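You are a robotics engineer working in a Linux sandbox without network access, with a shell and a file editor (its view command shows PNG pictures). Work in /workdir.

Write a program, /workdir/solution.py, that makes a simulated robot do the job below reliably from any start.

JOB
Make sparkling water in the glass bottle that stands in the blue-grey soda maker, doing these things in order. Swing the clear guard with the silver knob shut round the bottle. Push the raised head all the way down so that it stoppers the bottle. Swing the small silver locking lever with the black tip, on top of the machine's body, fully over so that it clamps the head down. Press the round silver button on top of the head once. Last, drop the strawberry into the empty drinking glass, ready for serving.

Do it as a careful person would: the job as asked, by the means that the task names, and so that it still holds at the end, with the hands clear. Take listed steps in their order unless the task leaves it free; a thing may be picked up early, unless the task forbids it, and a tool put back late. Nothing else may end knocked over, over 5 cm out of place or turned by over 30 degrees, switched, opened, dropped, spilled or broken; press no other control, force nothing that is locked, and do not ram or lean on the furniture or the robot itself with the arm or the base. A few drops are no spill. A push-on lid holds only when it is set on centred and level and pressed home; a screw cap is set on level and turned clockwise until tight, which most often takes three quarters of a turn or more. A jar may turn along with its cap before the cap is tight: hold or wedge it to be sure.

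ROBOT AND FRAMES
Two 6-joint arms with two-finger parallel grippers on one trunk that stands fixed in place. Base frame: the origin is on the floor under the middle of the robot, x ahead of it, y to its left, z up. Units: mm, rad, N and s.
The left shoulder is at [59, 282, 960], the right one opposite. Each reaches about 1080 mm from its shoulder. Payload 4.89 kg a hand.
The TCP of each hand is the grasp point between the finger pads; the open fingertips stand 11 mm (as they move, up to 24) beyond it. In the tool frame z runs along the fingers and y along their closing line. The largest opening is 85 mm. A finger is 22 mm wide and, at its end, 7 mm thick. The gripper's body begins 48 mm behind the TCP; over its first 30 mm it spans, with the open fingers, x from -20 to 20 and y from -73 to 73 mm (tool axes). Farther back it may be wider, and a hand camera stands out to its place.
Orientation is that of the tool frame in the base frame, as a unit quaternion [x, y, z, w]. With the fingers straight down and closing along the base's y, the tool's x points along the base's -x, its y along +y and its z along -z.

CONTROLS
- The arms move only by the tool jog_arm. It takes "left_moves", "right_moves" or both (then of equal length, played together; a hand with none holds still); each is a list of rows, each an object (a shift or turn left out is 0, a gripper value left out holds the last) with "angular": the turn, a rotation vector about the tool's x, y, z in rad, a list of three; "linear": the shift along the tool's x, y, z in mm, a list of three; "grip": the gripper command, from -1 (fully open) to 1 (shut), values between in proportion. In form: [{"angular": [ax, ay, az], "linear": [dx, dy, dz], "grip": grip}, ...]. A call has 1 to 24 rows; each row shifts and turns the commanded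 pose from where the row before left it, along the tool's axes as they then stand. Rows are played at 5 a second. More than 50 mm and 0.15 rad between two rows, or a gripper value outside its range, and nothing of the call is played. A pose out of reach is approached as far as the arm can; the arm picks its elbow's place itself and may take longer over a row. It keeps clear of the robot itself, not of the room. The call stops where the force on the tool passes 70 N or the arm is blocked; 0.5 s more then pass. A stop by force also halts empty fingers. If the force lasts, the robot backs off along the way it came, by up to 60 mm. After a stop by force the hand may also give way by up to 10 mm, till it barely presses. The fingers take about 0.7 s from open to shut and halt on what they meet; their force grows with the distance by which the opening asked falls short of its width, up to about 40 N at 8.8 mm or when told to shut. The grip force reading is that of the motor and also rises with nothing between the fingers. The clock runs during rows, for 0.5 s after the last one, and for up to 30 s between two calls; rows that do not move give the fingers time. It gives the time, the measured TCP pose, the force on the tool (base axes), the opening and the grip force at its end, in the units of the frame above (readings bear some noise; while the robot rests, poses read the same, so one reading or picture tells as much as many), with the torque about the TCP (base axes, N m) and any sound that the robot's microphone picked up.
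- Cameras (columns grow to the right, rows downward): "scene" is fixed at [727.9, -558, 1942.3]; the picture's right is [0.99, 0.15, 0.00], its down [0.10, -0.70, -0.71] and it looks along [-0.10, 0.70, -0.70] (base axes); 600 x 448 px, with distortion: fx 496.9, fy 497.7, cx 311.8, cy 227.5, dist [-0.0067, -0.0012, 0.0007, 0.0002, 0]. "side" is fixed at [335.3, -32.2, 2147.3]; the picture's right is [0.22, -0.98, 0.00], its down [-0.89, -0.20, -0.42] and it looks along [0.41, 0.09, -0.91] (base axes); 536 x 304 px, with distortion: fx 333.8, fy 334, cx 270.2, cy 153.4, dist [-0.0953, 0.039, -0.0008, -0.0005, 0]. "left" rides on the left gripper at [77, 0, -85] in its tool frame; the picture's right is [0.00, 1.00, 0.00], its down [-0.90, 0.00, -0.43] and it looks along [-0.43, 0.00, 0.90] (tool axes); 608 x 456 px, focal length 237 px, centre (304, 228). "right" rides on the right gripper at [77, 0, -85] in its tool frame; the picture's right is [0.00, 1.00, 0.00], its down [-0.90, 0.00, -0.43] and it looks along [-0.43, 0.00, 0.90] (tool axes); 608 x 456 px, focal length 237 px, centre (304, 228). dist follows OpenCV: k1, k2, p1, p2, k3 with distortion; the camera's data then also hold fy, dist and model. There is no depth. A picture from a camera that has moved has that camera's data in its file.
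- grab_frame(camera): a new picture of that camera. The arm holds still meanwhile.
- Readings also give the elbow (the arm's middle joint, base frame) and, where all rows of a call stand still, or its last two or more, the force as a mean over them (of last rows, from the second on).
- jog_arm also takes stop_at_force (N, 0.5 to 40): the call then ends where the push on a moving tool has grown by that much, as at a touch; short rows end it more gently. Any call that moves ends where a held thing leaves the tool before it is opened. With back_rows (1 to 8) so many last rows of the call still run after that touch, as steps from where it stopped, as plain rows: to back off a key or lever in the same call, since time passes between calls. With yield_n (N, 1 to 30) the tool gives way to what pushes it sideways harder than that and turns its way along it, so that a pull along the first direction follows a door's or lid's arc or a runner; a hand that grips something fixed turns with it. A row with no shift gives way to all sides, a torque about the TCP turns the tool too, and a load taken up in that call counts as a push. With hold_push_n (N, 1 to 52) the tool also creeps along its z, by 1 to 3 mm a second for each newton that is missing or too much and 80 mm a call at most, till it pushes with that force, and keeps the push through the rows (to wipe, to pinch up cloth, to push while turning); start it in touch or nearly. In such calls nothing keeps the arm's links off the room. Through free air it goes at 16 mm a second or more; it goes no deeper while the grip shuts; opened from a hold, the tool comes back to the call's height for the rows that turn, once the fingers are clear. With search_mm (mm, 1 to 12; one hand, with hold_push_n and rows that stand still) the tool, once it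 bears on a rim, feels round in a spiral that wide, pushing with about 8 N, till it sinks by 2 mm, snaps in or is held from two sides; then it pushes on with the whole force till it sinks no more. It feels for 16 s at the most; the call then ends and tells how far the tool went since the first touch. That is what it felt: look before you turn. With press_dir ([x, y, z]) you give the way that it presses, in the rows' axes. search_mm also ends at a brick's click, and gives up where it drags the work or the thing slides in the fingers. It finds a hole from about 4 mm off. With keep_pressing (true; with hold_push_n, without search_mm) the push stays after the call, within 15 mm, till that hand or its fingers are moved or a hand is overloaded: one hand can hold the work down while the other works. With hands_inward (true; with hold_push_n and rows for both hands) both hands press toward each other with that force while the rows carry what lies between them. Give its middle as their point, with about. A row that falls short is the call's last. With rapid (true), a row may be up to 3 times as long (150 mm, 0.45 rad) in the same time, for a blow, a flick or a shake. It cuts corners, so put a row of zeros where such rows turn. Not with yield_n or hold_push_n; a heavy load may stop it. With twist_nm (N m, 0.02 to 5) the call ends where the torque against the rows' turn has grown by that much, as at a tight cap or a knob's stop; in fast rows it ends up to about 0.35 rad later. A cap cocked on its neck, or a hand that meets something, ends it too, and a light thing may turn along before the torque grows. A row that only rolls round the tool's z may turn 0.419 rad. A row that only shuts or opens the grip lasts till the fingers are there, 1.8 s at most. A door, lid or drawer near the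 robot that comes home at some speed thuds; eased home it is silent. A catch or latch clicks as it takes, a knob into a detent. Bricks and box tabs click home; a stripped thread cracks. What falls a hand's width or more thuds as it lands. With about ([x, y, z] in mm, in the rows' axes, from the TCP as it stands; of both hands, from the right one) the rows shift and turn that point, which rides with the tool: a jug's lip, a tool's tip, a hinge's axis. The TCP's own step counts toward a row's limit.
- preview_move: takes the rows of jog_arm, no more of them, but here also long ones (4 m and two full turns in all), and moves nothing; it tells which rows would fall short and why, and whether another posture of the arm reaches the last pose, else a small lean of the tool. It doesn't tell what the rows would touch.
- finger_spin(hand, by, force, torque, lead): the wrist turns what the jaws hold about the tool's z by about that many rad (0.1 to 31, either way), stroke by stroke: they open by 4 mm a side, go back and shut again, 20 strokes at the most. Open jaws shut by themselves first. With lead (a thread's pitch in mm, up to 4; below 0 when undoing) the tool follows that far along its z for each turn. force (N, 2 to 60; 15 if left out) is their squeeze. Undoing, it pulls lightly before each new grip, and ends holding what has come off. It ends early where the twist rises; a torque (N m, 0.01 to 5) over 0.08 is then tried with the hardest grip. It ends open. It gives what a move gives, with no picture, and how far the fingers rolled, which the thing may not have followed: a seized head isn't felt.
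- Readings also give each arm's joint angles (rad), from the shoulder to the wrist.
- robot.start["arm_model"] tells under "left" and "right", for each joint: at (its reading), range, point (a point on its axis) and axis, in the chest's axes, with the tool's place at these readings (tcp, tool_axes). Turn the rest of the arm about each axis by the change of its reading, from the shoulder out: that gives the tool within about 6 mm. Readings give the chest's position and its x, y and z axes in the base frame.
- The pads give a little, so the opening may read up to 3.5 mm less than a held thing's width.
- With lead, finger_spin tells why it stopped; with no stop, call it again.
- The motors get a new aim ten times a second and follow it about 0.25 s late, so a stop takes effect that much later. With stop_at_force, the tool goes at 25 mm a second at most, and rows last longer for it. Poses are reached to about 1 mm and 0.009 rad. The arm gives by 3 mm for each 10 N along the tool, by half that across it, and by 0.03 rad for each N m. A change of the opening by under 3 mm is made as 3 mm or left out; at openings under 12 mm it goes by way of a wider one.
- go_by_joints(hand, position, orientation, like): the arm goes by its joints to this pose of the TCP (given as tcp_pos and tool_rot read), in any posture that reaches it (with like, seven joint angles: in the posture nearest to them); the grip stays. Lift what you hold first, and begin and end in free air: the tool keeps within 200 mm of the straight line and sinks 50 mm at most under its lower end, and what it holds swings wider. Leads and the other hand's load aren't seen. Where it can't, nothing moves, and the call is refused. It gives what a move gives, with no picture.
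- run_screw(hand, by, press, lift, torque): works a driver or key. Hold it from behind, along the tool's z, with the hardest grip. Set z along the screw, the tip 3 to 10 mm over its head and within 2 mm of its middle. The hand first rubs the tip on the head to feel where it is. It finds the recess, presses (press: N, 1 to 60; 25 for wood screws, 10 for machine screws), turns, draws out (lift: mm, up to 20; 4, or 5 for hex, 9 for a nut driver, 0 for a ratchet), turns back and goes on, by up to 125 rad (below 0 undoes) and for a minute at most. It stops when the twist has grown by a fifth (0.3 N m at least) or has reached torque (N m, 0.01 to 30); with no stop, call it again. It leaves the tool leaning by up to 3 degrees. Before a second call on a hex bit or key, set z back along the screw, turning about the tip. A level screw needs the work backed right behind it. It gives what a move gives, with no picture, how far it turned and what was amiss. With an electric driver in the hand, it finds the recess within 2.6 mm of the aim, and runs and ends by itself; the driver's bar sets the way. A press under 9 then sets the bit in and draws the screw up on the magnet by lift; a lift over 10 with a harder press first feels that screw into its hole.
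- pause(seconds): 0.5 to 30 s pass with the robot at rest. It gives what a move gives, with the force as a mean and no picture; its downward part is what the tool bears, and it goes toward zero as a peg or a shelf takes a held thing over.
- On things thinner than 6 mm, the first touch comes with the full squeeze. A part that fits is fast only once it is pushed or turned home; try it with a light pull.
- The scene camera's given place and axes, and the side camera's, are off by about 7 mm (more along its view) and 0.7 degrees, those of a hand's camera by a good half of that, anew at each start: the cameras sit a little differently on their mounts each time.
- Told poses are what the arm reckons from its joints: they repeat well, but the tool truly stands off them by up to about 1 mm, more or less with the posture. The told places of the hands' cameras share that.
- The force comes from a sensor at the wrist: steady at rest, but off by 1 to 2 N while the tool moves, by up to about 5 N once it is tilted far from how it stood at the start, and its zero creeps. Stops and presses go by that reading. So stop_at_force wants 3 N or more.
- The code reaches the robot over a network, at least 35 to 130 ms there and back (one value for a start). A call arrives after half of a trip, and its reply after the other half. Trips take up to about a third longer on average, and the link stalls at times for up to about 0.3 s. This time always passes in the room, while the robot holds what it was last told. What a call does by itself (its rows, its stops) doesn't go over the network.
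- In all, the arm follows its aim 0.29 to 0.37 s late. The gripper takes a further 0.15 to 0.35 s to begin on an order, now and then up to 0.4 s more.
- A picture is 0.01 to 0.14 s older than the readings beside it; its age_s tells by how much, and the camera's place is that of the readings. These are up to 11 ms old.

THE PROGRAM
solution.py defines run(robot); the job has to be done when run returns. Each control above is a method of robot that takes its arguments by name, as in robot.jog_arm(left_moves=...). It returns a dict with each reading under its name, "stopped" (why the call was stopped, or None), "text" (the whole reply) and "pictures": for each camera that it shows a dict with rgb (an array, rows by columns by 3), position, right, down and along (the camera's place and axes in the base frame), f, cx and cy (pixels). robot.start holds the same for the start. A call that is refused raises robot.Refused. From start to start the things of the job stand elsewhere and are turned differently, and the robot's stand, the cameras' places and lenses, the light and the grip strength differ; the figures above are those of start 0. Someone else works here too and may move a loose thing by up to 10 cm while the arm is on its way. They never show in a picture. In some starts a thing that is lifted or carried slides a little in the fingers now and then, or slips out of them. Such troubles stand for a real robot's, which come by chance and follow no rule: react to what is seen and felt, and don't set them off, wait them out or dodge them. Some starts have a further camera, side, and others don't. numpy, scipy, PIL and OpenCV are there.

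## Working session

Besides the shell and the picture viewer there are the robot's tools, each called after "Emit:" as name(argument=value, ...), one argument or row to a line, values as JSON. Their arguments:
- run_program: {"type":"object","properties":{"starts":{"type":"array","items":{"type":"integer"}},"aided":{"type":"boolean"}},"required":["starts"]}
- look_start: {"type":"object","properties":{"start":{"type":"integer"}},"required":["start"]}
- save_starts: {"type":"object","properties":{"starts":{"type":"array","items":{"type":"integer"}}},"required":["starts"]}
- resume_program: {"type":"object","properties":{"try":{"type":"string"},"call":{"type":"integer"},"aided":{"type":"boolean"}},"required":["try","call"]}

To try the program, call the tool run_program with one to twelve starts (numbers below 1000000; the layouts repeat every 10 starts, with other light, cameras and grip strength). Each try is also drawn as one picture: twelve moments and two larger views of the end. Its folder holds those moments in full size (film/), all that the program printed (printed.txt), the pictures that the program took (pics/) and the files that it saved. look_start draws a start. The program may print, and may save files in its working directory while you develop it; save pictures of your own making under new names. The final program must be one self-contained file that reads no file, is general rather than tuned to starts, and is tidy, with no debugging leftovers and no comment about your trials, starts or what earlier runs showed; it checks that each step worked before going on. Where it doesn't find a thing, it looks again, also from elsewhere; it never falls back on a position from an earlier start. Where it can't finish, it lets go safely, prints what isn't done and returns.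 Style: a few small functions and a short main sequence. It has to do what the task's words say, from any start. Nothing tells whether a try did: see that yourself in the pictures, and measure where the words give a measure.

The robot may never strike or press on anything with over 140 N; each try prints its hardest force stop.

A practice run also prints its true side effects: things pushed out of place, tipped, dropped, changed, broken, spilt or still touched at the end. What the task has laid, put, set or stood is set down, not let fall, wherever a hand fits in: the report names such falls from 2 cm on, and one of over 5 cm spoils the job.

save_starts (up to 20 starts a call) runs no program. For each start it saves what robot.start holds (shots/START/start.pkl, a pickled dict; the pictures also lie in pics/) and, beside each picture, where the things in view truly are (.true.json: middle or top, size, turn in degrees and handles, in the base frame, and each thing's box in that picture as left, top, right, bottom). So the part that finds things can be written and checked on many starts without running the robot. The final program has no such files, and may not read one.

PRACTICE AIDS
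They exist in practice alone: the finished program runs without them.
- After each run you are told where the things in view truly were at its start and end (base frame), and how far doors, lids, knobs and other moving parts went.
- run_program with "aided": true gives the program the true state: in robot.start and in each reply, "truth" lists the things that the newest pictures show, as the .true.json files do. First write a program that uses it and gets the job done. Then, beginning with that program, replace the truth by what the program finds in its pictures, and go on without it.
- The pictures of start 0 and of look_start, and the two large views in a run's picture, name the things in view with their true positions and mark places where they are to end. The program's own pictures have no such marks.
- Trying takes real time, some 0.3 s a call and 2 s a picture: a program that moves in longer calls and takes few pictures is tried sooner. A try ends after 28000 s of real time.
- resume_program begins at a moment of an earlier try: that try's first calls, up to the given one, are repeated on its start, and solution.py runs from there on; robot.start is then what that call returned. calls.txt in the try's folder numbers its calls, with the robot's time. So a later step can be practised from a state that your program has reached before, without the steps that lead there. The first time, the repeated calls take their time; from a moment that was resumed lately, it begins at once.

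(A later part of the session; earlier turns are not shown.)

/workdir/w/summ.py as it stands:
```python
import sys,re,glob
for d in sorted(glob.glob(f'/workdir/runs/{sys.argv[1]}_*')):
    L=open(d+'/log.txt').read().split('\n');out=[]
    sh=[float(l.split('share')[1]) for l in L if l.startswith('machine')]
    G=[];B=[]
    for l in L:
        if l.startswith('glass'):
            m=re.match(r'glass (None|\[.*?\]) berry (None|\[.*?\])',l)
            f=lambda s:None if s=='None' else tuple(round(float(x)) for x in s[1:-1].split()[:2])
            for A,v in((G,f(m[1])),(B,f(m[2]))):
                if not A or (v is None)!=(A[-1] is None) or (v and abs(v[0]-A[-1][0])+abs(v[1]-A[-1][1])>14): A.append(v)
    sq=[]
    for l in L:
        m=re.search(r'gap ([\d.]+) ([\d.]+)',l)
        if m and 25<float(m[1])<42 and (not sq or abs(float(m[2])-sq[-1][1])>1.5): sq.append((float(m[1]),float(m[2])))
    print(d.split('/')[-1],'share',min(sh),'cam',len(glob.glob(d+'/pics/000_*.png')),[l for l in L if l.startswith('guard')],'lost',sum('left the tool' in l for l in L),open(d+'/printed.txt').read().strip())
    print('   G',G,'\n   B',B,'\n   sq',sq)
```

```bash
cd /workdir && python3 w/summ.py 024 | head -120 && cat w/build.sh
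```

```text
024_start10643 share 0.32 cam 4 ['guard 90.0 0.37 next 0.13', 'guard 0.0 0.5 next 0.16'] lost 0 
   G [(466, -26)] 
   B [(599, -25), (548, -64), None, (479, -98), (475, -27), (480, -17)] 
   sq [(31.8, 5.4), (31.8, 7.1)]
024_start21754 share 0.31 cam 4 ['guard 91.0 0.46 next 0.14', 'guard 0.0 0.57 next 0.27'] lost 0 
   G [(802, -114)] 
   B [(589, 68), (599, 73), (760, 7), (802, -57), None, (797, -113)] 
   sq [(31.5, 7.3)]
024_start32865 share 0.42 cam 4 ['guard 91.0 0.51 next 0.14', 'guard 0.0 0.62 next 0.16'] lost 0 
   G [(674, -148), (685, -144)] 
   B [(599, 50), (606, 60), (554, 36), (677, -23), (707, -91), None, (688, -152)] 
   sq [(31.2, 6.3), (31.7, 9.4)]
024_start43976 share 0.44 cam 4 ['guard 90.0 0.45 next 0.14', 'guard 0.0 0.56 next 0.14'] lost 0 
   G [(691, -157), (697, -145)] 
   B [(524, 168), (460, 151), None, (707, -155)] 
   sq [(31.7, 9.0), (31.2, 11.5)]
024_start54087 share 0.43 cam 4 ['guard 93.0 0.33 next 0.19', 'guard 0.0 0.46 next 0.15'] lost 0 
   G [(499, -54)] 
   B [(567, -165), (553, -155), None, (540, -154), (498, -56)] 
   sq [(31.7, 7.3)]
024_start65198 share 0.38 cam 4 ['guard 90.0 0.53 next 0.16', 'guard 0.0 0.65 next 0.17'] lost 0 
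   G [(752, -211)] 
   B [(444, 41), None, (778, -238), (746, -212)] 
   sq [(31.9, 5.4)]
024_start7310 share 0.4 cam 4 ['guard 90.0 0.44 next 0.15', 'guard 0.0 0.48 next 0.3'] lost 0 
   G [(700, -126)] 
   B [(558, 18), (681, 15), (701, -64), None, (695, -134)] 
   sq [(30.8, 7.6)]
024_start76209 share 0.42 cam 4 ['guard 91.0 0.51 next 0.14', 'guard 0.0 0.57 next 0.13'] lost 0 
   G [(616, -188), (614, -175)] 
   B [(566, 23), None, (605, -186), (596, -174)] 
   sq [(31.2, 8.0)]
024_start8421 share 0.36 cam 4 ['guard 91.0 0.44 next 0.17', 'guard 0.0 0.59 next 0.2'] lost 0 
   G [(576, -46)] 
   B [(496, 73), (541, 98), (561, 19), (589, -39)] 
   sq [(31.7, 6.4)]
024_start9532 share 0.47 cam 4 ['guard 91.0 0.36 next 0.13', 'guard 0.0 0.44 next 0.15'] lost 0 
   G [(612, -92)] 
   B [(433, 2), None, (612, -98)] 
   sq [(31.5, 9.4), (31.2, 7.7)]
#!/bin/bash
# build.sh dev|final
cd /workdir
if [ "$1" = final ]; then cat w/p1_motion.py w/p2_vision.py w/p3_things.py w/p4_steps.py | grep -v '# DEV$' > solution.py
else cat w/p1_motion.py w/p2_vision.py w/p3_things.py w/p4_steps.py w/dev.py > solution.py; fi
python3 -m py_compile solution.py && wc -l solution.py
```

```bash
cd /workdir && w/build.sh final && wc -l solution.py && grep -nE "NOTE|LOG|DEV|open\(|truth|start [0-9]|trial" solution.py; cat solution.py | head -480
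```

```text
934 solution.py
934 solution.py
"""Make sparkling water with the soda maker, then drop the strawberry into the glass.

Lengths are in mm. Machine coordinates are (front, side, height), from the point of the
worktop under the button; the locking lever is on the positive side. A pose of the tool is
(position, axes), a pose of the machine (x, y, z, yaw).
"""
from itertools import product

import cv2
import numpy as np
from scipy import ndimage, optimize
from scipy.spatial.transform import Rotation

UP = np.array([0.0, 0.0, 1.0])

# The hand, in tool axes: its camera, and a corner of the shut fingertips.
CAMERA_AT = np.array([77.0, 0.0, -85.0])
TIP = np.array([11.0, 7.0, 24.0])

# The things, as they are built.
HEAD_TOP, HEAD_TRAVEL, BUTTON_TOP = 269.5, 154.0, 272.5
HINGE, KNOB_HEIGHT, KNOB_WIDTH = (50.0, -64.0), 120.0, 22.0
LEVER_PIVOT, PADDLE_RADIUS, PADDLE_HEIGHT = (-87.7, 42.4), 42.0, 289.0
GLASS_RADIUS, GLASS_HEIGHT = 32.0, 90.0
BERRY_LENGTH, BERRY_WIDTH, BERRY_HEIGHT, LEAVES_RISE = 39.0, 34.0, 29.0, 8.0


class Failed(Exception):
    """A step of the job cannot be completed."""


# ---------------------------------------------------------------- geometry

def unit(v):
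    return np.asarray(v, float) / np.linalg.norm(v)


def turn(vector):
    return cv2.Rodrigues(np.asarray(vector, float))[0]


def heading(angle):
    return np.array([np.cos(angle), np.sin(angle), 0.0])


def bearing(v):
    return np.arctan2(v[1], v[0])


def placed(points, pose):
    """Machine coordinates to the base frame."""
    return pose[:3] + np.asarray(points, float) @ turn(UP * pose[3]).T


def tool_axes(azimuth, tilt, roll=0.0):
    """Fingers down, the wrist leaning by tilt toward azimuth; at roll 0 the camera is on that side."""
    return turn(UP * azimuth) @ turn([0, np.pi + tilt, 0]) @ turn(UP * (np.pi + roll))


def view_pose(eye, target, roll):
    """Tool pose whose camera, at eye, shows target clear of the fingers."""
    back = np.asarray(eye, float) - target
    axes = tool_axes(bearing(back), np.arccos(unit(back)[2]), roll) @ turn([0, 0.25, 0])
    return eye - axes @ CAMERA_AT, axes


def fingertip_pose(point, axes, toward):
    """Tool pose that puts the edge of the shut fingertips that leads in a direction at point."""
    side = np.sign(np.round(toward @ axes, 1))
    return point - axes @ (TIP * [side[0], side[1], 1]), axes


def backed(pose, distance):
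    """The pose drawn back along the fingers."""
    return pose[0] - distance * pose[1][:, 2], pose[1]


def raised(pose, distance):
    return pose[0] + distance * UP, pose[1]


def box(low, high, pose):
    """An upright box as (centre, half sizes, axes), from two corners in the frame of a pose."""
    return placed(np.add(low, high) / 2, pose), np.subtract(high, low) / 2, turn(UP * pose[3])


def distance_to(boxes, points):
    """Distance of each point from the nearest of the boxes."""
    return np.min([np.linalg.norm(np.maximum(np.abs((points - centre) @ axes) - half, 0), axis=-1)
                   for centre, half, axes in boxes], axis=0)


# ---------------------------------------------------------------- arms

def hand_balls(gap):
    """Balls (x, y, z, radius) in tool axes that cover the hand; the first two are the finger pads."""
    fingers = [(0, sign * y, z, radius) for y, z, radius in
               ((gap / 2 + 1, 13, 11), (gap / 2 + 6, -14, 15), (gap / 2 + 14, -36, 19), (gap / 4 + 32, -65, 22))
               for sign in (1, -1)]
    body = [(0, 0, -z, 43) for z in (115, 150, 190, 230, 265)]
    return np.array(fingers + body + [(0, 0, -75, 30), (82, 0, -96, 27), (-42, 0, -98, 26)], float)


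class Arm:
    """One arm: its kinematics, its latest readings and its moves."""

    def __init__(self, robot, side):
        self.robot, self.side, self.outward = robot, side, 1 if side == "left" else -1
        model, chest = robot.start["arm_model"][side], np.array(robot.start["chest position"])
        self.joints = [i for i, axis in enumerate(model["axis"]) if np.any(axis)]
        self.zero = np.array(model["at"])[self.joints]
        self.low, self.high = np.array(model["range"])[self.joints].T + [[0.15], [-0.15]]
        self.low[[2, 4]], self.high[4] = 0.3, np.pi - 0.3  # away from a stretched elbow or wrist
        self.points = np.array(model["point"])[self.joints] + chest
        self.spins = np.array([unit(model["axis"][i]) for i in self.joints])
        self.rest = model["tcp"] + chest, Rotation.from_matrix(np.transpose(model["tool_axes"])).as_matrix()
        self.home, self.clicked = self.solve(self.parking(), self.zero), False
        self.read(robot.start)

    def parking(self, aim=(660.0, 0.0, 1100.0)):
        """The pose where the arm is out of the way and its camera overlooks the worktop."""
        return view_pose(np.array([360.0, self.outward * 350, 1430]), np.array(aim), -self.outward * 1.2)

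    def read(self, reply):
        self.pos = np.array(reply[self.side + "_tcp_pos"], float)
        self.axes = Rotation.from_quat(reply[self.side + "_tool_rot"]).as_matrix()
        self.q = np.array(reply[self.side + "_joint angles"])[self.joints]
        self.gap = reply[self.side + "_finger_gap"]
        self.squeeze = reply[self.side + "_grasp_force"]

    def forward(self, q):
        """Tool position and axes, and a point on and the direction of each joint's axis."""
        rot, shift, points, spins = np.eye(3), np.zeros(3), [], []
        for spin, point, angle in zip(self.spins, self.points, q - self.zero):
            points.append(rot @ point + shift)
            spins.append(rot @ spin)
            rot = rot @ turn(spin * angle)
            shift = points[-1] - rot @ point
        return rot @ self.rest[0] + shift, rot @ self.rest[1], np.array(points), np.array(spins)

    def solve(self, pose, q):
        """Joint angles for a pose, searched from q; None where it is out of comfortable reach."""
        for _ in range(30):
            pos, axes, points, spins = self.forward(q)
            error = np.r_[(pose[0] - pos) / 300, cv2.Rodrigues(pose[1] @ axes.T)[0].ravel()]
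            if np.abs(error).max() < 2e-3:
                return q if self.low[5] < q[5] < self.high[5] else None
            jacobian = np.vstack([np.cross(spins, pos - points).T / 300, spins.T])
            step = jacobian.T @ np.linalg.solve(jacobian @ jacobian.T + 2e-3 * np.eye(6), error)
            q = q + step * min(1.0, 0.5 / np.abs(step).max())
            q = np.r_[np.clip(q, self.low, self.high)[:5], (q[5] + np.pi) % (2 * np.pi) - np.pi]
        return None

    def postures(self, poses):
        """Joint angles along the poses, or None where the arm can't follow them."""
        found = []
        for pose in poses:
            q = self.solve(pose, found[-1] if found else self.zero)
            if q is None or (found and np.abs(q - found[-1]).max() > 1.5):
                return None
            found.append(q)
        return found

    def balls(self, q, gap):
        """Centres and radii of balls that cover the hand, the wrist and the forearm."""
        pos, axes, points, _ = self.forward(q)
        hand, wrist = hand_balls(gap), pos - 242 * axes[:, 2]
        links = np.vstack([np.linspace(points[2], points[3], 7),
                           points[3] + np.outer([-0.2, 0.35, 0.7], points[4] - points[3]),
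                           wrist + np.outer([0.4, 0.8, 1.25], points[4] - wrist)])
        return np.vstack([pos + hand[:, :3] @ axes.T, links]), np.r_[hand[:, 3], np.full(len(links), 48.0)]

    def jog(self, rows, **options):
        """Play rows and note any click; tells whether they were stopped early."""
        self.clicked = False
        for first in range(0, len(rows), 24):
            reply = self.robot.jog_arm(**{self.side + "_moves": rows[first:first + 24]}, **options)
            self.read(reply)
            self.clicked |= "click" in reply["text"]
            if reply["stopped"]:
                return True
        return False

    def move(self, poses, step=40.0, force=None):
        """Go straight from pose to pose, step mm a row; tells whether something stopped the hand."""
        rows, pos, axes = [], self.pos, self.axes
        for to_pos, to_axes in poses:
            swing = Rotation.from_matrix(axes.T @ to_axes).as_rotvec()
            count = int(max(np.linalg.norm(to_pos - pos) / step, np.linalg.norm(swing) / 0.14)) + 1
            rows += [{"linear": ((to_pos - pos) @ axes @ turn(swing * k / count) / count).tolist(),
                      "angular": (swing / count).tolist()} for k in range(count)]
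            pos, axes = to_pos, to_axes
        return self.jog(rows, **({"stop_at_force": force} if force else {}))

    def open_to(self, gap):
        self.jog([{"grip": float(np.clip(1 - gap / 42.5, -1, 1))}])

    def holding(self):
        return self.gap > 15 and self.squeeze > 0.8


class Scene:
    """The two arms, of which one is parked while the other works, and what is known of the things."""

    def __init__(self, robot):
        self.robot = robot
        self.arms = [Arm(robot, "left"), Arm(robot, "right")]
        self.mounts = {camera: np.zeros(6) for camera in robot.start["pictures"]}
        self.machine = self.guard = self.glass = self.berry = self.leaves = None
        self.lift, self.views, self.seen = HEAD_TRAVEL, [], set()

    def other(self, arm):
        return self.arms[arm is self.arms[0]]

    def point(self, front, side, height):
        return placed((front, side, height), self.machine)

    def guard_frame(self, angle):
        return np.r_[self.point(*HINGE, 0), self.machine[3] - angle]

    def knob(self, angle):
        """The middle of the guard's knob when the guard is open by angle."""
        return placed((23, 109, KNOB_HEIGHT), self.guard_frame(angle))

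    def guard_boxes(self, angles):
        return [box(low, (2, 130, 224), self.guard_frame(angle))
                for angle in angles for low in ((-2, 0, 18), (-67, 126, 18))]

    def obstacles(self, touched=None):
        """Boxes round the machine, and round the guard, the lever and the glass unless that one is to be touched."""
        head = UP * self.lift
        parts = [((-145, -65, 0), (-15, 65, 270)), ((-15, -65, 0), (55, 65, 18)), ((-15, -66, 0), (52, 66, 224)),
                 ((-70, -65, 200) + head, (50, 65, 270) + head), ((50, -45, 252) + head, (90, 45, 266) + head),
                 ((-134, -20, 270) + head, (-38, 20, 300) + head), ((-126, -13, 270), (-100, 13, 468))]
        boxes = [box(low, high, self.machine) for low, high in parts]
        if touched != "lever":
            boxes.append(box((-95, 35, 270), (-33, 97, 298), self.machine))
        if touched != "guard":
            boxes += self.guard_boxes(np.linspace(0, 2.1, 8) if self.guard is None else [self.guard])
        if touched != "glass" and self.glass is not None:
            boxes += [box((-33, -14, 0), (33, 14, GLASS_HEIGHT), np.r_[self.glass, k * np.pi / 4]) for k in range(4)]
        return boxes

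    def room(self, arm, postures, gap, floor, touched=None):
        """Free room round the arm in each posture, above a floor that high; pads that touch a part need none."""
        balls = [arm.balls(q, gap) for q in postures]
        centres, radii = np.array([b[0] for b in balls]), balls[0][1]
        other = self.other(arm)
        far_centres, far_radii = other.balls(other.home, other.gap)
        room = (np.linalg.norm(centres[:, :, None] - far_centres, axis=-1) - far_radii - 25).min(-1)
        if self.machine is not None:
            things = distance_to(self.obstacles(touched), centres)
            room = np.min([room, things, centres[..., 2] - self.machine[2] - floor], axis=0)
        return (room - radii)[:, 2 if touched in ("guard", "head", "lever") else 0:].min(1)

    def choose(self, options, path, gap, touched=None, enough=12.0):
        """The first option (arm, ...) whose path has room enough, else the one with most room."""
        best, most = None, 2.0
        for option in options:
            postures = option[0].postures(path(*option[1:]))
            room = self.room(option[0], postures, gap, -40, touched).min() if postures else 0.0
            if room > most:
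                best, most = option, room
            if room >= enough:
                break
        if best is None:
            raise Failed("no arm gets there with room to spare")
        return best

    def free_way(self, arm, start, goal):
        """Postures from one to another, by the least detour that leaves room; none where there is no way."""
        def room(postures):
            return self.room(arm, postures, arm.gap, 50)

        ends, halfway = room([start, goal]), (start + goal) / 2
        pos, axes = arm.forward(halfway)[:2]
        shifts = 60.0 * np.array(list(product(range(-5, 3), range(-5, 6), range(-1, 7))))
        for shift in sorted(shifts[shifts[:, 0] >= min(330 - pos[0], 0)], key=np.linalg.norm):
            via = arm.solve((pos + shift, axes), halfway)
            if via is None or room([via])[0] < min(ends.min() - 4, 25):
                continue
            way = np.vstack([np.linspace(a, b, int(np.abs(b - a).max() / 0.07) + 2)[1:]
                             for a, b in ((start, via), (via, goal))])
            needed = np.min([end - 4 + 60 * np.abs(way - q).max(1) for end, q in zip(ends, (start, goal))], axis=0)
            if np.all(room(way) >= np.minimum(needed, 25)):
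                return list(way)
        return []

    def travel(self, arm, pose):
        """Take the hand to a pose through free air, by way of its parking place if need be."""
        goal = arm.solve(pose, arm.zero)
        if goal is None:
            raise Failed("a pose is out of reach")
        if np.abs(goal - arm.q).max() < 0.025:
            return
        for stops in ([arm.q, goal], [arm.q, arm.home, goal]):
            legs = [self.free_way(arm, *leg) for leg in zip(stops, stops[1:])]
            if all(legs):
                arm.move([arm.forward(q)[:2] for q in sum(legs, [])[:-1]] + [pose], 48)
                return
        raise Failed("no free way for the arm")

    def park(self, arm):
        self.travel(arm, arm.parking())

    def picture(self, camera):
        return View(self.robot.grab_frame(camera=camera)["pictures"][camera], self.mounts[camera])


# ---------------------------------------------------------------- pictures

class View:
    """A picture and its camera; mount is that camera's shift and turn from where it is told to be."""

    def __init__(self, picture, mount):
        self.rgb, self.mount = np.asarray(picture["rgb"], np.float32)[..., :3], mount
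        self.position = np.array(picture["position"], float)
        self.axes = np.column_stack([picture[key] for key in ("right", "down", "along")])
        self.focal = np.array([picture["f"], picture.get("fy", picture["f"])])
        self.middle = np.array([picture["cx"], picture["cy"]]) - 0.5
        self.radial = picture.get("dist", [0.0, 0.0])[:2]
        red, green, blue = cv2.split(cv2.GaussianBlur(self.rgb, (0, 0), 0.7) + 10)
        self.cool = green + blue - 2 * red
        self.teal = np.log(green / red)

    def camera(self, mount=None):
        mount = self.mount if mount is None else mount
        return self.position + self.axes @ mount[:3], self.axes @ turn(mount[3:])

    def pixels(self, points, mount=None):
        position, axes = self.camera(mount)
        local = (points - position) @ axes
        flat = local[..., :2] / np.maximum(local[..., 2:], 1.0)
        square = np.minimum((flat ** 2).sum(-1, keepdims=True), 2.0)
        return self.middle + self.focal * flat * (1 + self.radial[0] * square + self.radial[1] * square ** 2)


def sample(image, pixels, outside=np.nan):
    """The image's values at pixels (column, row)."""
    return ndimage.map_coordinates(image, np.moveaxis(pixels[..., ::-1], -1, 0), order=1, cval=outside)


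# ---------------------------------------------------------------- finding the machine

def rounded_box(low, high, radius):
    """Points whose hull is a box with rounded edges."""
    low, high = np.array(low, float) + radius, np.array(high, float) - radius
    spokes = np.array([unit(d) for d in product((0, 1, 2), repeat=3) if any(d)])
    return np.vstack([np.where(corner, high, low) + radius * spokes * (2 * np.array(corner) - 1)
                      for corner in product((0, 1), repeat=3)])


def machine_parts(lift):
    """The machine's foot, walls, top, head and the head's bracket, each as the points of its hull."""
    return [rounded_box((-145, -64, 0), (55, 64, 21), 8),
            rounded_box((-143, -64.5, 10), (-20, -54, 225), 1),
            rounded_box((-143, 54, 10), (-20, 64.5, 225), 1),
            rounded_box((-143, -64.5, 226), (-72, 64.5, 270), 9),
            rounded_box((-69, -65, 226.5), (49, 65, 269), 12) + UP * lift,
            rounded_box((-132, -16, 270), (-40, 16, 296), 5) + UP * lift]


def rough_poses(views, lift):
    """The likeliest machine poses: those that put its parts where the pictures are blue-grey."""
    cell, corner, shape = 20.0, np.array([200.0, -700.0, 700.0]), (55, 70, 45)
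    grid = corner + cell * np.moveaxis(np.indices(shape), 0, -1)
    votes = 0.0
    for view in views:
        colour = np.clip((view.teal - np.percentile(view.teal, 85)) / 0.1, 0, 1)
        votes = votes + sample(cv2.GaussianBlur(colour, (0, 0), 3), view.pixels(grid), 0.0)
    inside = np.vstack([part.min(0) + np.array(list(product((0.12, 0.5, 0.88), repeat=3))) * np.ptp(part, axis=0)
                        for part in machine_parts(lift)])
    found = []
    for yaw in np.radians(np.arange(0, 360, 15)):
        steps = np.rint(placed(inside, np.array([0, 0, 0, yaw])) / cell).astype(int) + (9, 9, 0)
        score = sum(votes[i:i + 37, j:j + 52, k:k + 21] for i, j, k in steps)
        best = np.unravel_index(score.argmax(), score.shape)
        found.append((score.max(), np.r_[corner + cell * np.add(best, (9, 9, 0)), yaw]))
    return [pose for _, pose in sorted(found, key=lambda item: -item[0])[:3]]


def outline(view, pose, parts):
    """Points on the machine's outline in a view (machine coordinates), and the outward normals there."""
    flats = [view.pixels(placed(part, pose)).astype(np.float32) for part in parts]
    rings = [cv2.convexHull(flat, returnPoints=False)[:, 0] for flat in flats]
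    hulls, points, normals = [flat[ring] for flat, ring in zip(flats, rings)], [], []
    for part, flat, ring in zip(parts[:-1], flats, rings):  # the bracket only hides other edges
        for a, b in zip(ring, np.roll(ring, -1)):
            edge = flat[b] - flat[a]
            for share in np.linspace(0, 1, min(int(np.linalg.norm(edge) / 4), 60) + 2)[1:-1]:
                normal = unit([edge[1], -edge[0]])
                beyond = tuple((flat[a] + share * edge + 3 * normal).tolist())
                if all(cv2.pointPolygonTest(hull, beyond, False) < 0 for hull in hulls):
                    points.append(part[a] + share * (part[b] - part[a]))
                    normals.append(normal)
    return np.reshape(points, (-1, 3)), np.reshape(normals, (-1, 2))


def match_outline(view, pose, parts, reach):
    """Outline points, their normals, and where along these the picture's blue-grey ends."""
    points, normals = outline(view, pose, parts)
    start, offsets = view.pixels(placed(points, pose)), np.arange(-reach, reach + 0.1, 0.25)
    line = start[:, None] + offsets[:, None] * normals[:, None]
    drop = np.nan_to_num(sample(view.cool, line - normals[:, None]) - sample(view.cool, line + normals[:, None]))
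    drop *= sample(view.teal, line - 2.5 * normals[:, None], -1.0) > np.percentile(view.teal, 80)
    best = drop.argmax(1)
    seen = (drop.max(1) > 12) & (best > 0) & (best < len(offsets) - 1)
    in_picture = np.isfinite(sample(view.cool, start)).sum()
    return points[seen], normals[seen], line[np.arange(len(line)), best][seen], in_picture


def fit_machine(views, pose, lift, calibrate=False):
    """Refine the pose on the outlines, with calibrate the cameras' mounts too; also gives the share that fits."""
    parts = machine_parts(lift)
    mounts = list({id(view.mount): view.mount for view in views}.values()) if calibrate else []
    spread = np.tile([2.5, 2.5, 3.0, 0.005, 0.005, 0.005], len(mounts))

    def misses(state):
        for k, mount in enumerate(mounts):
            mount[:] = state[4 + 6 * k:10 + 6 * k]
        return np.concatenate([((view.pixels(placed(points, state[:4])) - seen) * normals).sum(1)
                               for view, (points, normals, seen, _) in zip(views, matches)])

    state = np.concatenate([pose] + mounts)
    for reach in (14, 10, 7, 4, 3, 2):
        matches = [match_outline(view, state[:4], parts, reach) for view in views]
        if sum(len(match[0]) for match in matches) < 30:
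            return pose, 0.0
        state = optimize.least_squares(lambda s: np.r_[misses(s) / (0.2 * reach), 2 * s[4:] / spread], state,
                                       loss="soft_l1", x_scale="jac", max_nfev=15).x
    return state[:4], np.sum(np.abs(misses(state)) < 1.0) / max(sum(match[3] for match in matches), 200)


# ---------------------------------------------------------------- finding the other things

CELL = 1.5


def worktop_grid(scene, height):
    """Points at this height over all of the worktop that the hands reach."""
    x, y = np.meshgrid(np.arange(250, 1050, CELL), np.arange(-550, 550, CELL), indexing="ij")
    return np.stack([x, y, np.full(x.shape, scene.machine[2] + height)], -1)


def disc(radius, step):
    """Points that fill a level circle round the origin."""
    steps = step * np.arange(-int(radius / step), int(radius / step) + 1)
    return np.array([(x, y, 0) for x, y in product(steps, repeat=2) if np.hypot(x, y) <= radius])


def peak(scores, grid, last):
    """The cell that the views' score maps agree on, or None; less will do where the thing was last seen."""
    score = np.tensordot([0.3, 0.7], np.sort(scores, axis=0)[-2:], 1)
    best = np.unravel_index(score.argmax(), score.shape)
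    familiar = last is not None and np.linalg.norm((grid[best] - last)[:2]) < 15
    return best if score[best] > (0.38 if familiar else 0.48) else None


def find_glass(scene, views):
    """The middle of the glass's foot, found by its bright rim; None where no rim shows."""
    grid, scores = worktop_grid(scene, GLASS_HEIGHT - 2), []
    free = distance_to([box((-145, -65, 0), (55, 65, 200), scene.machine)], grid) > 20
    for view in views:
        pale, score = sample(np.log(view.rgb[..., 2] + 20), view.pixels(grid)), 0.0
        for angle in np.linspace(0, 2 * np.pi, 32, endpoint=False):
            inner, rim, outer = (np.roll(pale, np.rint(-heading(angle)[:2] * radius / CELL).astype(int), (0, 1))
                                 for radius in GLASS_RADIUS + np.array([-6, 0, 6]))
            score += np.nan_to_num(np.clip((rim - np.maximum(inner, outer)) / 0.1, 0, 1)) / 32
        scores.append(cv2.GaussianBlur(score, (0, 0), 0.8) * free)
    best = peak(scores, grid, scene.glass)
    return best and np.r_[grid[best][:2], scene.machine[2]]


def berry_colours(view):
    """Masks of the strawberry's red and of its leaves' green."""
    red, green, blue = cv2.split(cv2.GaussianBlur(view.rgb, (0, 0), 0.7))
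    return (((red > 1.9 * green + 5) & (red > 1.9 * blue + 5)).astype(np.float32),
            ((green > 1.05 * red) & (green > 1.3 * blue + 3)).astype(np.float32))
```

```bash
cd /workdir && sed -n 480,934p solution.py; awk 'length>120' solution.py | wc -l
```

```text
def find_berry(scene, views):
    """The point under the strawberry and the bearing of its leafy end; None for both where it isn't seen."""
    grid = worktop_grid(scene, BERRY_HEIGHT / 2)
    reds, greens = zip(*map(berry_colours, views))
    reds = [sample(red, view.pixels(grid), 0.0) for red, view in zip(reds, views)]
    scores = [cv2.blur(red, (15, 15)) - 1.5 * cv2.blur(red, (61, 61)) for red in reds]
    best = peak(scores, grid, scene.berry)
    if best is None:
        return None, None
    near = np.linalg.norm(grid - grid[best], axis=-1) < 32
    cells, clear = grid[near], 0.6 * max(s[best] for s in scores)
    trust = [(s[best] > clear) / np.linalg.norm(view.position - grid[best]) ** 3 for s, view in zip(scores, views)]
    red = np.average([red[near] for red in reds], axis=0, weights=trust)
    green = np.average([sample(green, view.pixels(cells + UP * LEAVES_RISE), 0.0)
                        for green, view in zip(greens, views)], axis=0, weights=trust)
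    middle = np.average(cells, axis=0, weights=red + 0.5 * green)
    spokes = cells - middle
    if green.sum() > 3:
        leaves = green @ spokes
    else:  # hidden leaves lie opposite the tip, which stands out farthest on the camera's side
        facing = spokes @ unit(views[np.argmax(trust)].position - middle) > 0
        leaves = -(red * facing * np.linalg.norm(spokes, axis=1) ** 10) @ spokes
    return np.r_[middle[:2], scene.machine[2]], bearing(leaves)


def find_guard(scene):
    """How far the guard is open, found by the glints of its silver knob; None where no knob shows."""
    angles = np.radians(np.arange(0, 121))
    knobs, scores = np.array([scene.knob(angle) for angle in angles]), []
    for view in scene.views:
        grey = np.log(view.rgb.mean(-1) + 20)
        busy = np.minimum(*(np.abs(cv2.Sobel(grey, cv2.CV_32F, *order)) for order in ((1, 0), (0, 1))))
        scores.append(sample(busy, view.pixels(knobs[:, None] + disc(8.5, 2) @ view.axes.T), 0.15).mean(1))
    score = np.exp(np.mean(np.log(np.add(scores, 0.01)), axis=0))
    return angles[score.argmax()] if score.max() > 0.25 else None


def is_bare(scene, point):
    """Whether the pictures show plain wood round this point of the worktop."""
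    patch = point + disc(36, 6)
    colours = [[sample(view.rgb[..., k], view.pixels(patch), 0.0) for k in range(3)] for view in scene.views]
    return sum(np.all((red > 1.4 * blue) & (green > 0.6 * red) & (red > 70)) for red, green, blue in colours) >= 2


# ---------------------------------------------------------------- looking

def observe(scene, more=(), calibrate=False):
    """Look with all cameras and bring the scene up to date; gives the names of the things that were seen."""
    scene.views = views = [scene.picture(camera) for camera in scene.mounts] + list(more)
    guesses = rough_poses(views, scene.lift) + ([] if scene.machine is None else [scene.machine])
    pose, share = max((fit_machine(views, guess, scene.lift) for guess in guesses), key=lambda fit: fit[1])
    if calibrate:
        pose, share = fit_machine(views, pose, scene.lift, calibrate)
    elif scene.machine is not None:
        pose[2] = scene.machine[2]
    scene.seen = set()
    if share > 0.2:
        scene.machine = pose
        scene.seen.add("machine")
    if scene.machine is not None:
        glass, (berry, leaves) = find_glass(scene, views), find_berry(scene, views)
        if glass is not None:
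            scene.glass = glass
            scene.seen.add("glass")
        if berry is not None:
            scene.berry, scene.leaves = berry, leaves
            scene.seen.add("strawberry")
    return scene.seen


def look_closer(scene, attempt=0):
    """Two views of the machine and its surroundings from each hand, from new places at each attempt."""
    def path(azimuth, roll):
        return [view_pose(scene.point(-20, 0, 440) + (330 + 40 * attempt) * heading(azimuth),
                          scene.point(-10, 0, 190 - 60 * attempt), roll)]

    views = []
    for arm in scene.arms:
        toward = bearing(arm.points[1] - scene.machine[:3])
        for swing, way in ((0.15, 1), (-0.6, -1)):
            options = [(arm, toward + arm.outward * (swing - 0.25 * attempt) * share, arm.outward * way * roll)
                       for share in (1, 0.5) for roll in (1.5, 1.0, 0.5, 0.0)]
            scene.travel(arm, path(*scene.choose(options, path, arm.gap, enough=40)[1:])[0])
            views.append(scene.picture(arm.side))
        scene.park(arm)
    return views


def look_afresh(scene, attempt=0):
    """Look with both arms out of the way; from the second attempt on, from close by as well."""
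    for arm in scene.arms:
        scene.park(arm)
    observe(scene, look_closer(scene, attempt - 1) if attempt else ())


def survey(scene):
    """Find the machine and its guard, and calibrate the cameras on it."""
    for aim in ((660, 0, 1100), (660, 200, 1000), (660, -200, 1000)):
        for arm in scene.arms:
            scene.travel(arm, arm.parking(aim))
        if "machine" in observe(scene):
            break
    else:
        raise Failed("the soda maker was not found")
    for attempt in range(3):
        if "machine" in observe(scene, look_closer(scene, attempt), calibrate=True):
            scene.guard = find_guard(scene)
            if scene.guard is not None:
                return
    raise Failed("the guard's knob was not found")


def search(scene, *things):
    """Make sure that the latest look shows these things, looking again and from elsewhere where it doesn't."""
    for attempt in range(4):
        if scene.seen.issuperset(things):
            return
        look_afresh(scene, attempt)
    if not scene.seen.issuperset(things):
        raise Failed("the " + " and the ".join(set(things) - scene.seen) + " could not be found")


def line_up(scene, arm, thing, path, choice):
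    """Bring the hand to the start of a path to a thing; tells whether the thing is then still seen there."""
    scene.park(scene.other(arm))
    scene.travel(arm, path(*choice)[0])
    return thing in observe(scene) and np.linalg.norm(path(*choice)[0][0] - arm.pos) < 12


def approach(scene, part, options, path, gap):
    """Line a hand up for one of the optional paths to a part of the machine; gives the arm and the option."""
    for _ in range(4):
        search(scene, "machine")
        arm, *choice = scene.choose(options, path, gap, part)
        arm.open_to(gap)
        if line_up(scene, arm, "machine", path, choice):
            return arm, choice
    raise Failed("the hand could not be lined up with the machine")


def withdraw(scene, arm):
    """Open the fingers, draw them back and look at what they have left."""
    arm.open_to(max(arm.gap, 48))
    arm.move([backed((arm.pos, arm.axes), 70)], 20)
    observe(scene)


# ---------------------------------------------------------------- the soda maker

def shut_guard(scene):
    """Take the guard by its knob and ease it shut."""
    def grasp(angle, lean, tilt, roll):
        facing = scene.machine[3] - angle
        return backed((scene.knob(angle), turn(-lean * heading(facing)) @ tool_axes(facing, tilt, roll)), 17)

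    def path(*choice):
        swing = [grasp(angle, *choice) for angle in np.linspace(scene.guard, 0.08, 12)]
        return [raised(backed(swing[0], 15), 50)] + swing + [backed(swing[-1], 70)]

    options = list(product(scene.arms, (0.0, 0.4, 0.8, 1.2), (0.6, 0.4, 0.8, 1.0), (0.0, np.pi)))
    for _ in range(4):
        clear_guard_swing(scene)
        arm, choice = approach(scene, "guard", options, path, 48)
        if in_guard_swing(scene, scene.berry, BERRY_LENGTH / 2) or in_guard_swing(scene, scene.glass, GLASS_RADIUS):
            continue
        start, *swing, _ = path(*choice)
        if not arm.move([start, swing[0]], 5, force=6):
            arm.open_to(KNOB_WIDTH - 4)
            if abs(arm.gap - KNOB_WIDTH) < 3 and not arm.move(swing, 5, force=15):
                arm.move([grasp(-0.07, *choice)], 1.5, force=6)
        scene.guard = min(np.linspace(0, scene.guard, 30), key=lambda a: np.linalg.norm(grasp(a, *choice)[0] - arm.pos))
        withdraw(scene, arm)
        look_afresh(scene)
        scene.guard = find_guard(scene)
        if scene.guard is None:
            survey(scene)
        if scene.guard < 0.07:
            return
    raise Failed("the guard does not stay shut")


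def lower_head(scene):
    """Push the head down to its stop with the shut fingertips, beside the button."""
    def press(height, side, swing, tilt):
        return fingertip_pose(scene.point(18, side, height), tool_axes(scene.machine[3] + swing, tilt), -UP)

    def path(*choice):
        return [press(HEAD_TOP + scene.lift + 30, *choice), press(HEAD_TOP + scene.lift, *choice)]

    options = list(product(scene.arms, (-38, 38), (0.0, 0.6, -0.6, 1.2, -1.2), (0.8, 1.0)))
    for _ in range(3):
        arm, choice = approach(scene, "head", options, path, 0)
        felt = (arm.move([path(*choice)[0], press(HEAD_TOP + 10, *choice)], 5, force=20)
                or arm.move([press(HEAD_TOP - 12, *choice)], 1.5, force=14))
        if felt:
            scene.lift = np.clip(arm.pos[2] - press(HEAD_TOP, *choice)[0][2], 0, HEAD_TRAVEL)
        arm.move([raised((arm.pos, arm.axes), 50)])
        if scene.lift < 5:
            return
        observe(scene)
    raise Failed("the head did not go all the way down")


def lock_head(scene):
    """Push the lever's black tip round its arc until it comes up against its stop."""
    def push(angle, swing, tilt, roll):
        yaw = scene.machine[3]
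        point = (scene.point(*LEVER_PIVOT, PADDLE_HEIGHT) + PADDLE_RADIUS * heading(yaw + angle)
                 + 3 * heading(yaw + angle + np.pi / 2))
        return fingertip_pose(point, tool_axes(yaw + np.pi / 2 + swing, tilt, roll), heading(yaw - np.pi / 4))

    def path(*choice):
        arc = [push(angle, *choice) for angle in np.linspace(1.83, 0.12, 13)]
        return [raised(arc[0], 50)] + arc

    options = list(product(scene.arms[::-1], (0.0, -0.3, 0.3), (0.7, 0.9, 0.5), (np.pi / 2, -np.pi / 2)))
    for _ in range(3):
        arm, choice = approach(scene, "lever", options, path, 0)
        felt = arm.move(path(*choice), 4, force=8) or arm.move([push(-0.2, *choice)], 1.2, force=5)
        outward = heading(scene.machine[3] + np.pi / 2)
        short = (arm.pos - push(0, *choice)[0]) @ outward
        clear = arm.pos + 8 * outward, arm.axes
        arm.move([clear, raised(clear, 50)], 15)
        if felt and abs(short) < 5:
            return
    raise Failed("the lever did not come up against its stop")


def press_button(scene):
    """Press the button, once, until it bottoms."""
    def press(height, swing, tilt, roll):
        return fingertip_pose(scene.point(0, 0, height), tool_axes(scene.machine[3] + swing, tilt, roll), -UP)

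    def path(*choice):
        return [press(BUTTON_TOP + 55, *choice), press(BUTTON_TOP + 8, *choice)]

    options = list(product(scene.arms[::-1], (np.pi / 2, 0.8, 0.0, -0.8), (0.7, 0.9), (np.pi / 2, -np.pi / 2)))
    for _ in range(3):
        arm, choice = approach(scene, "head", options, path, 0)
        start, near = path(*choice)
        arm.move([start, near], 15)
        felt = arm.move([press(BUTTON_TOP - 10, *choice)], 1.2, force=6)
        clicked, reached = arm.clicked, arm.pos
        arm.move([start], 15)
        observe(scene)
        if clicked or (felt and np.linalg.norm(reached - press(BUTTON_TOP - 2, *choice)[0]) < 8):
            return
    raise Failed("the button did not click")


# ---------------------------------------------------------------- the strawberry

def berry_path(point, azimuth, tilt):
    """Tool poses down to where the ends of the pads hold a strawberry that lies on point."""
    hold = backed((point + UP * BERRY_HEIGHT / 2, tool_axes(azimuth, tilt)), 13 + 9 * abs(tilt))
    return [backed(hold, 85), backed(hold, 35), hold]


def hand_options(arms, along):
    """Ways (arm, azimuth, tilt) to hold a hand; first the upright ones that close squarely across a bearing."""
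    def cost(option):
        _, azimuth, tilt = option
        askew = azimuth - along
        return abs(np.sin(askew)) + abs(np.sin(2 * askew)) / 2 + abs(tilt) + 0.1 * np.cos(azimuth)

    tilts = 0.0, 0.25, -0.25, 0.45, -0.45, 0.7, -0.7
    return sorted(product(arms, along + np.radians(np.arange(0, 360, 15)), tilts), key=cost)


def pinch(scene, arm):
    """Close on the strawberry in one go, to just enough under its width for a light, steady hold."""
    width = BERRY_WIDTH + (BERRY_LENGTH - BERRY_WIDTH) * np.sin(bearing(arm.axes[:, 0]) - scene.leaves) ** 2
    arm.open_to(width - 5.7)
    if arm.squeeze < 3:
        arm.open_to(width - 9.3)


def pick_berry(scene, arms):
    """Take the strawberry lightly with one of the arms and lift it; gives that arm, or None after a miss."""
    def path(*choice):
        return berry_path(scene.berry, *choice)

    for _ in range(3):
        leaves = scene.leaves
        try:
            arm, *choice = scene.choose(hand_options(arms, leaves), path, 54, enough=7)
        except Failed:
            if np.linalg.norm(scene.glass - scene.berry) > 120:
                raise
            shift_glass(scene, scene.berry)  # it leaves the fingers no room
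            return None
        arm.open_to(54)
        if not line_up(scene, arm, "strawberry", path, choice):
            return None
        if abs(np.sin(scene.leaves - leaves)) < 0.3:
            break
    start, near, hold = path(*choice)
    arm.move([start, near], 20)
    if not arm.move([hold], 4, force=5):
        pinch(scene, arm)
    if arm.holding() and not arm.move([near], 6) and not arm.move([start], 15) and arm.holding():
        return arm
    withdraw(scene, arm)
    return None


def in_guard_swing(scene, point, radius):
    """Whether the guard, in shutting, would come near a thing of that radius on this point of the worktop."""
    swept = scene.guard_boxes(np.linspace(0, scene.guard, 40))
    return distance_to(swept, point + UP * 20) < radius + 5


def set_down(scene, arm):
    """Lay the held strawberry on a bare place close by, out of the guard's swing."""
    def path(k):
        hold = backed((spots[k] + UP * BERRY_HEIGHT / 2, arm.axes), 12)
        return [backed(hold, 85), backed(hold, 15), hold]

    below = np.r_[(arm.pos + 98 * arm.axes[:, 2])[:2], scene.machine[2]]
    spots = [below + length * heading(angle) for length in (40, 60, 80, 110, 150) for angle in np.arange(0, 6.2, 0.3)]
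    spots = [spot for spot in spots if not in_guard_swing(scene, spot, 45) and is_bare(scene, spot)]
    start, near, hold = path(scene.choose([(arm, k) for k in range(len(spots))], path, 48, enough=25)[1])
    scene.travel(arm, start)
    if arm.holding() and not arm.move([near], 15):
        arm.move([hold], 2, force=3)
    withdraw(scene, arm)


def shift_glass(scene, point):
    """Stand the glass a little farther from a point, to make room there."""
    def merit(shift):
        spot = scene.glass + shift
        gaps = distance_to(scene.obstacles("glass"), spot + UP * 40), np.linalg.norm(spot - scene.berry) - 20
        return min(*gaps, GLASS_RADIUS + 8), np.linalg.norm(spot - point)

    def path(azimuth, tilt):
        rim, axes = scene.glass + UP * GLASS_HEIGHT, tool_axes(azimuth, tilt)
        hold, there = (rim, axes), (rim + shift, axes)
        return [backed(hold, 70), hold, raised(hold, 8), raised(there, 8), backed(there, 70)]

    shift = max((45 * heading(angle) for angle in np.arange(0, 6.2, 0.2)), key=merit)
    arm, *choice = scene.choose(hand_options(scene.arms, np.pi), path, 85, "glass")
    arm.open_to(85)
    if line_up(scene, arm, "glass", path, choice):
        start, hold, *carry, _ = path(*choice)
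        if not arm.move([start, hold], 5, force=5):
            arm.open_to(2 * GLASS_RADIUS - 4)
            arm.move(carry, 4, force=10)
            arm.move([raised((arm.pos, arm.axes), -11)], 1.5, force=4)
            arm.open_to(85)
        withdraw(scene, arm)


def clear_guard_swing(scene):
    """Set the glass and the strawberry aside if the guard would sweep them along."""
    for _ in range(8):
        search(scene, "strawberry", "glass")
        if in_guard_swing(scene, scene.glass, GLASS_RADIUS):
            shift_glass(scene, scene.point(*HINGE, 0))
        elif in_guard_swing(scene, scene.berry, BERRY_LENGTH / 2):
            arm = pick_berry(scene, scene.arms)
            if arm:
                set_down(scene, arm)
        else:
            return
    raise Failed("the guard's way could not be cleared")


def release_path(scene, azimuth, tilt):
    """Tool poses down to where the fingertips are just above the glass's rim."""
    return berry_path(scene.glass + UP * GLASS_HEIGHT, azimuth, tilt)


def drop_into_glass(scene, arm):
    """Carry the held strawberry to the glass and let go over its rim; where that fails, lay it down again."""
    def path(*choice):
        return release_path(scene, *choice)

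    def reach_rim():
        held = bearing(arm.axes[:, 0])
        options = sorted(hand_options([arm], held), key=lambda o: 4 * abs(o[2]) - np.cos(o[1] - held))
        choice = scene.choose(options, path, 48, "glass")[1:]
        if not line_up(scene, arm, "glass", path, choice) or not arm.holding():
            return False
        start, near, release = path(*choice)
        if not arm.move([start, near], 15) and not arm.move([release], 4, force=4):
            observe(scene)
            if np.linalg.norm(path(*choice)[2][0] - arm.pos) < 8:
                return True
        arm.move([start], 15)
        return False

    for _ in range(4):
        if reach_rim() or not arm.holding():
            withdraw(scene, arm)
            return
    set_down(scene, arm)


def glass_holds_berry(scene, arm):
    """Whether red lies on the glass's bottom, seen from straight above, where its wall hides nothing."""
    def path(height, roll):
        return [view_pose(scene.glass + UP * height, scene.glass, roll)]

    rolls = sorted(np.arange(0, 6.2, 0.3), key=lambda roll: -path(300, roll)[0][1][:, 0] @ arm.axes[:, 0])
    options = product([arm], (300, 380, 460), rolls)
    scene.travel(arm, path(*scene.choose(options, path, arm.gap, enough=25)[1:])[0])
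    observe(scene)
    view = scene.picture(arm.side)
    return sample(berry_colours(view)[0], view.pixels(scene.glass + UP * 24 + disc(24, 2)), 0.0).mean() > 0.15


def serve_berry(scene):
    """Get the strawberry into the glass, taking it up again wherever it lands."""
    look_afresh(scene)
    for _ in range(10):
        search(scene, "strawberry", "glass")
        if np.linalg.norm(scene.berry - scene.glass) < GLASS_RADIUS:
            return
        arms = [arm for arm in sorted(scene.arms, key=lambda arm: -arm.outward * scene.glass[1])
                if any(arm.postures(release_path(scene, *way)) for _, *way in hand_options([arm], np.pi))]
        arm = pick_berry(scene, arms)
        if arm:
            drop_into_glass(scene, arm)
            if glass_holds_berry(scene, arm):
                return
    raise Failed("the strawberry did not end up in the glass")


# ---------------------------------------------------------------- the job

def let_go(scene):
    """Leave both hands empty and clear of the work."""
    for arm in scene.arms:
        if arm.holding():
            set_down(scene, arm)
        scene.park(arm)


def run(robot):
    scene = Scene(robot)
    steps = [(survey, "find the soda maker"), (shut_guard, "shut the guard"), (lower_head, "push the head down"),
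             (lock_head, "swing the locking lever over"), (press_button, "press the button"),
             (serve_berry, "drop the strawberry into the glass")]
    try:
        while steps:
            steps[0][0](scene)
            steps.pop(0)
    except (Failed, robot.Refused) as trouble:
        print(f"Stopped: {trouble}. Not done: " + ", ".join(name for _, name in steps) + ".")
    try:
        let_go(scene)
    except (Failed, robot.Refused) as trouble:
        print(f"Not done: clear the hands ({trouble}).")
0
```

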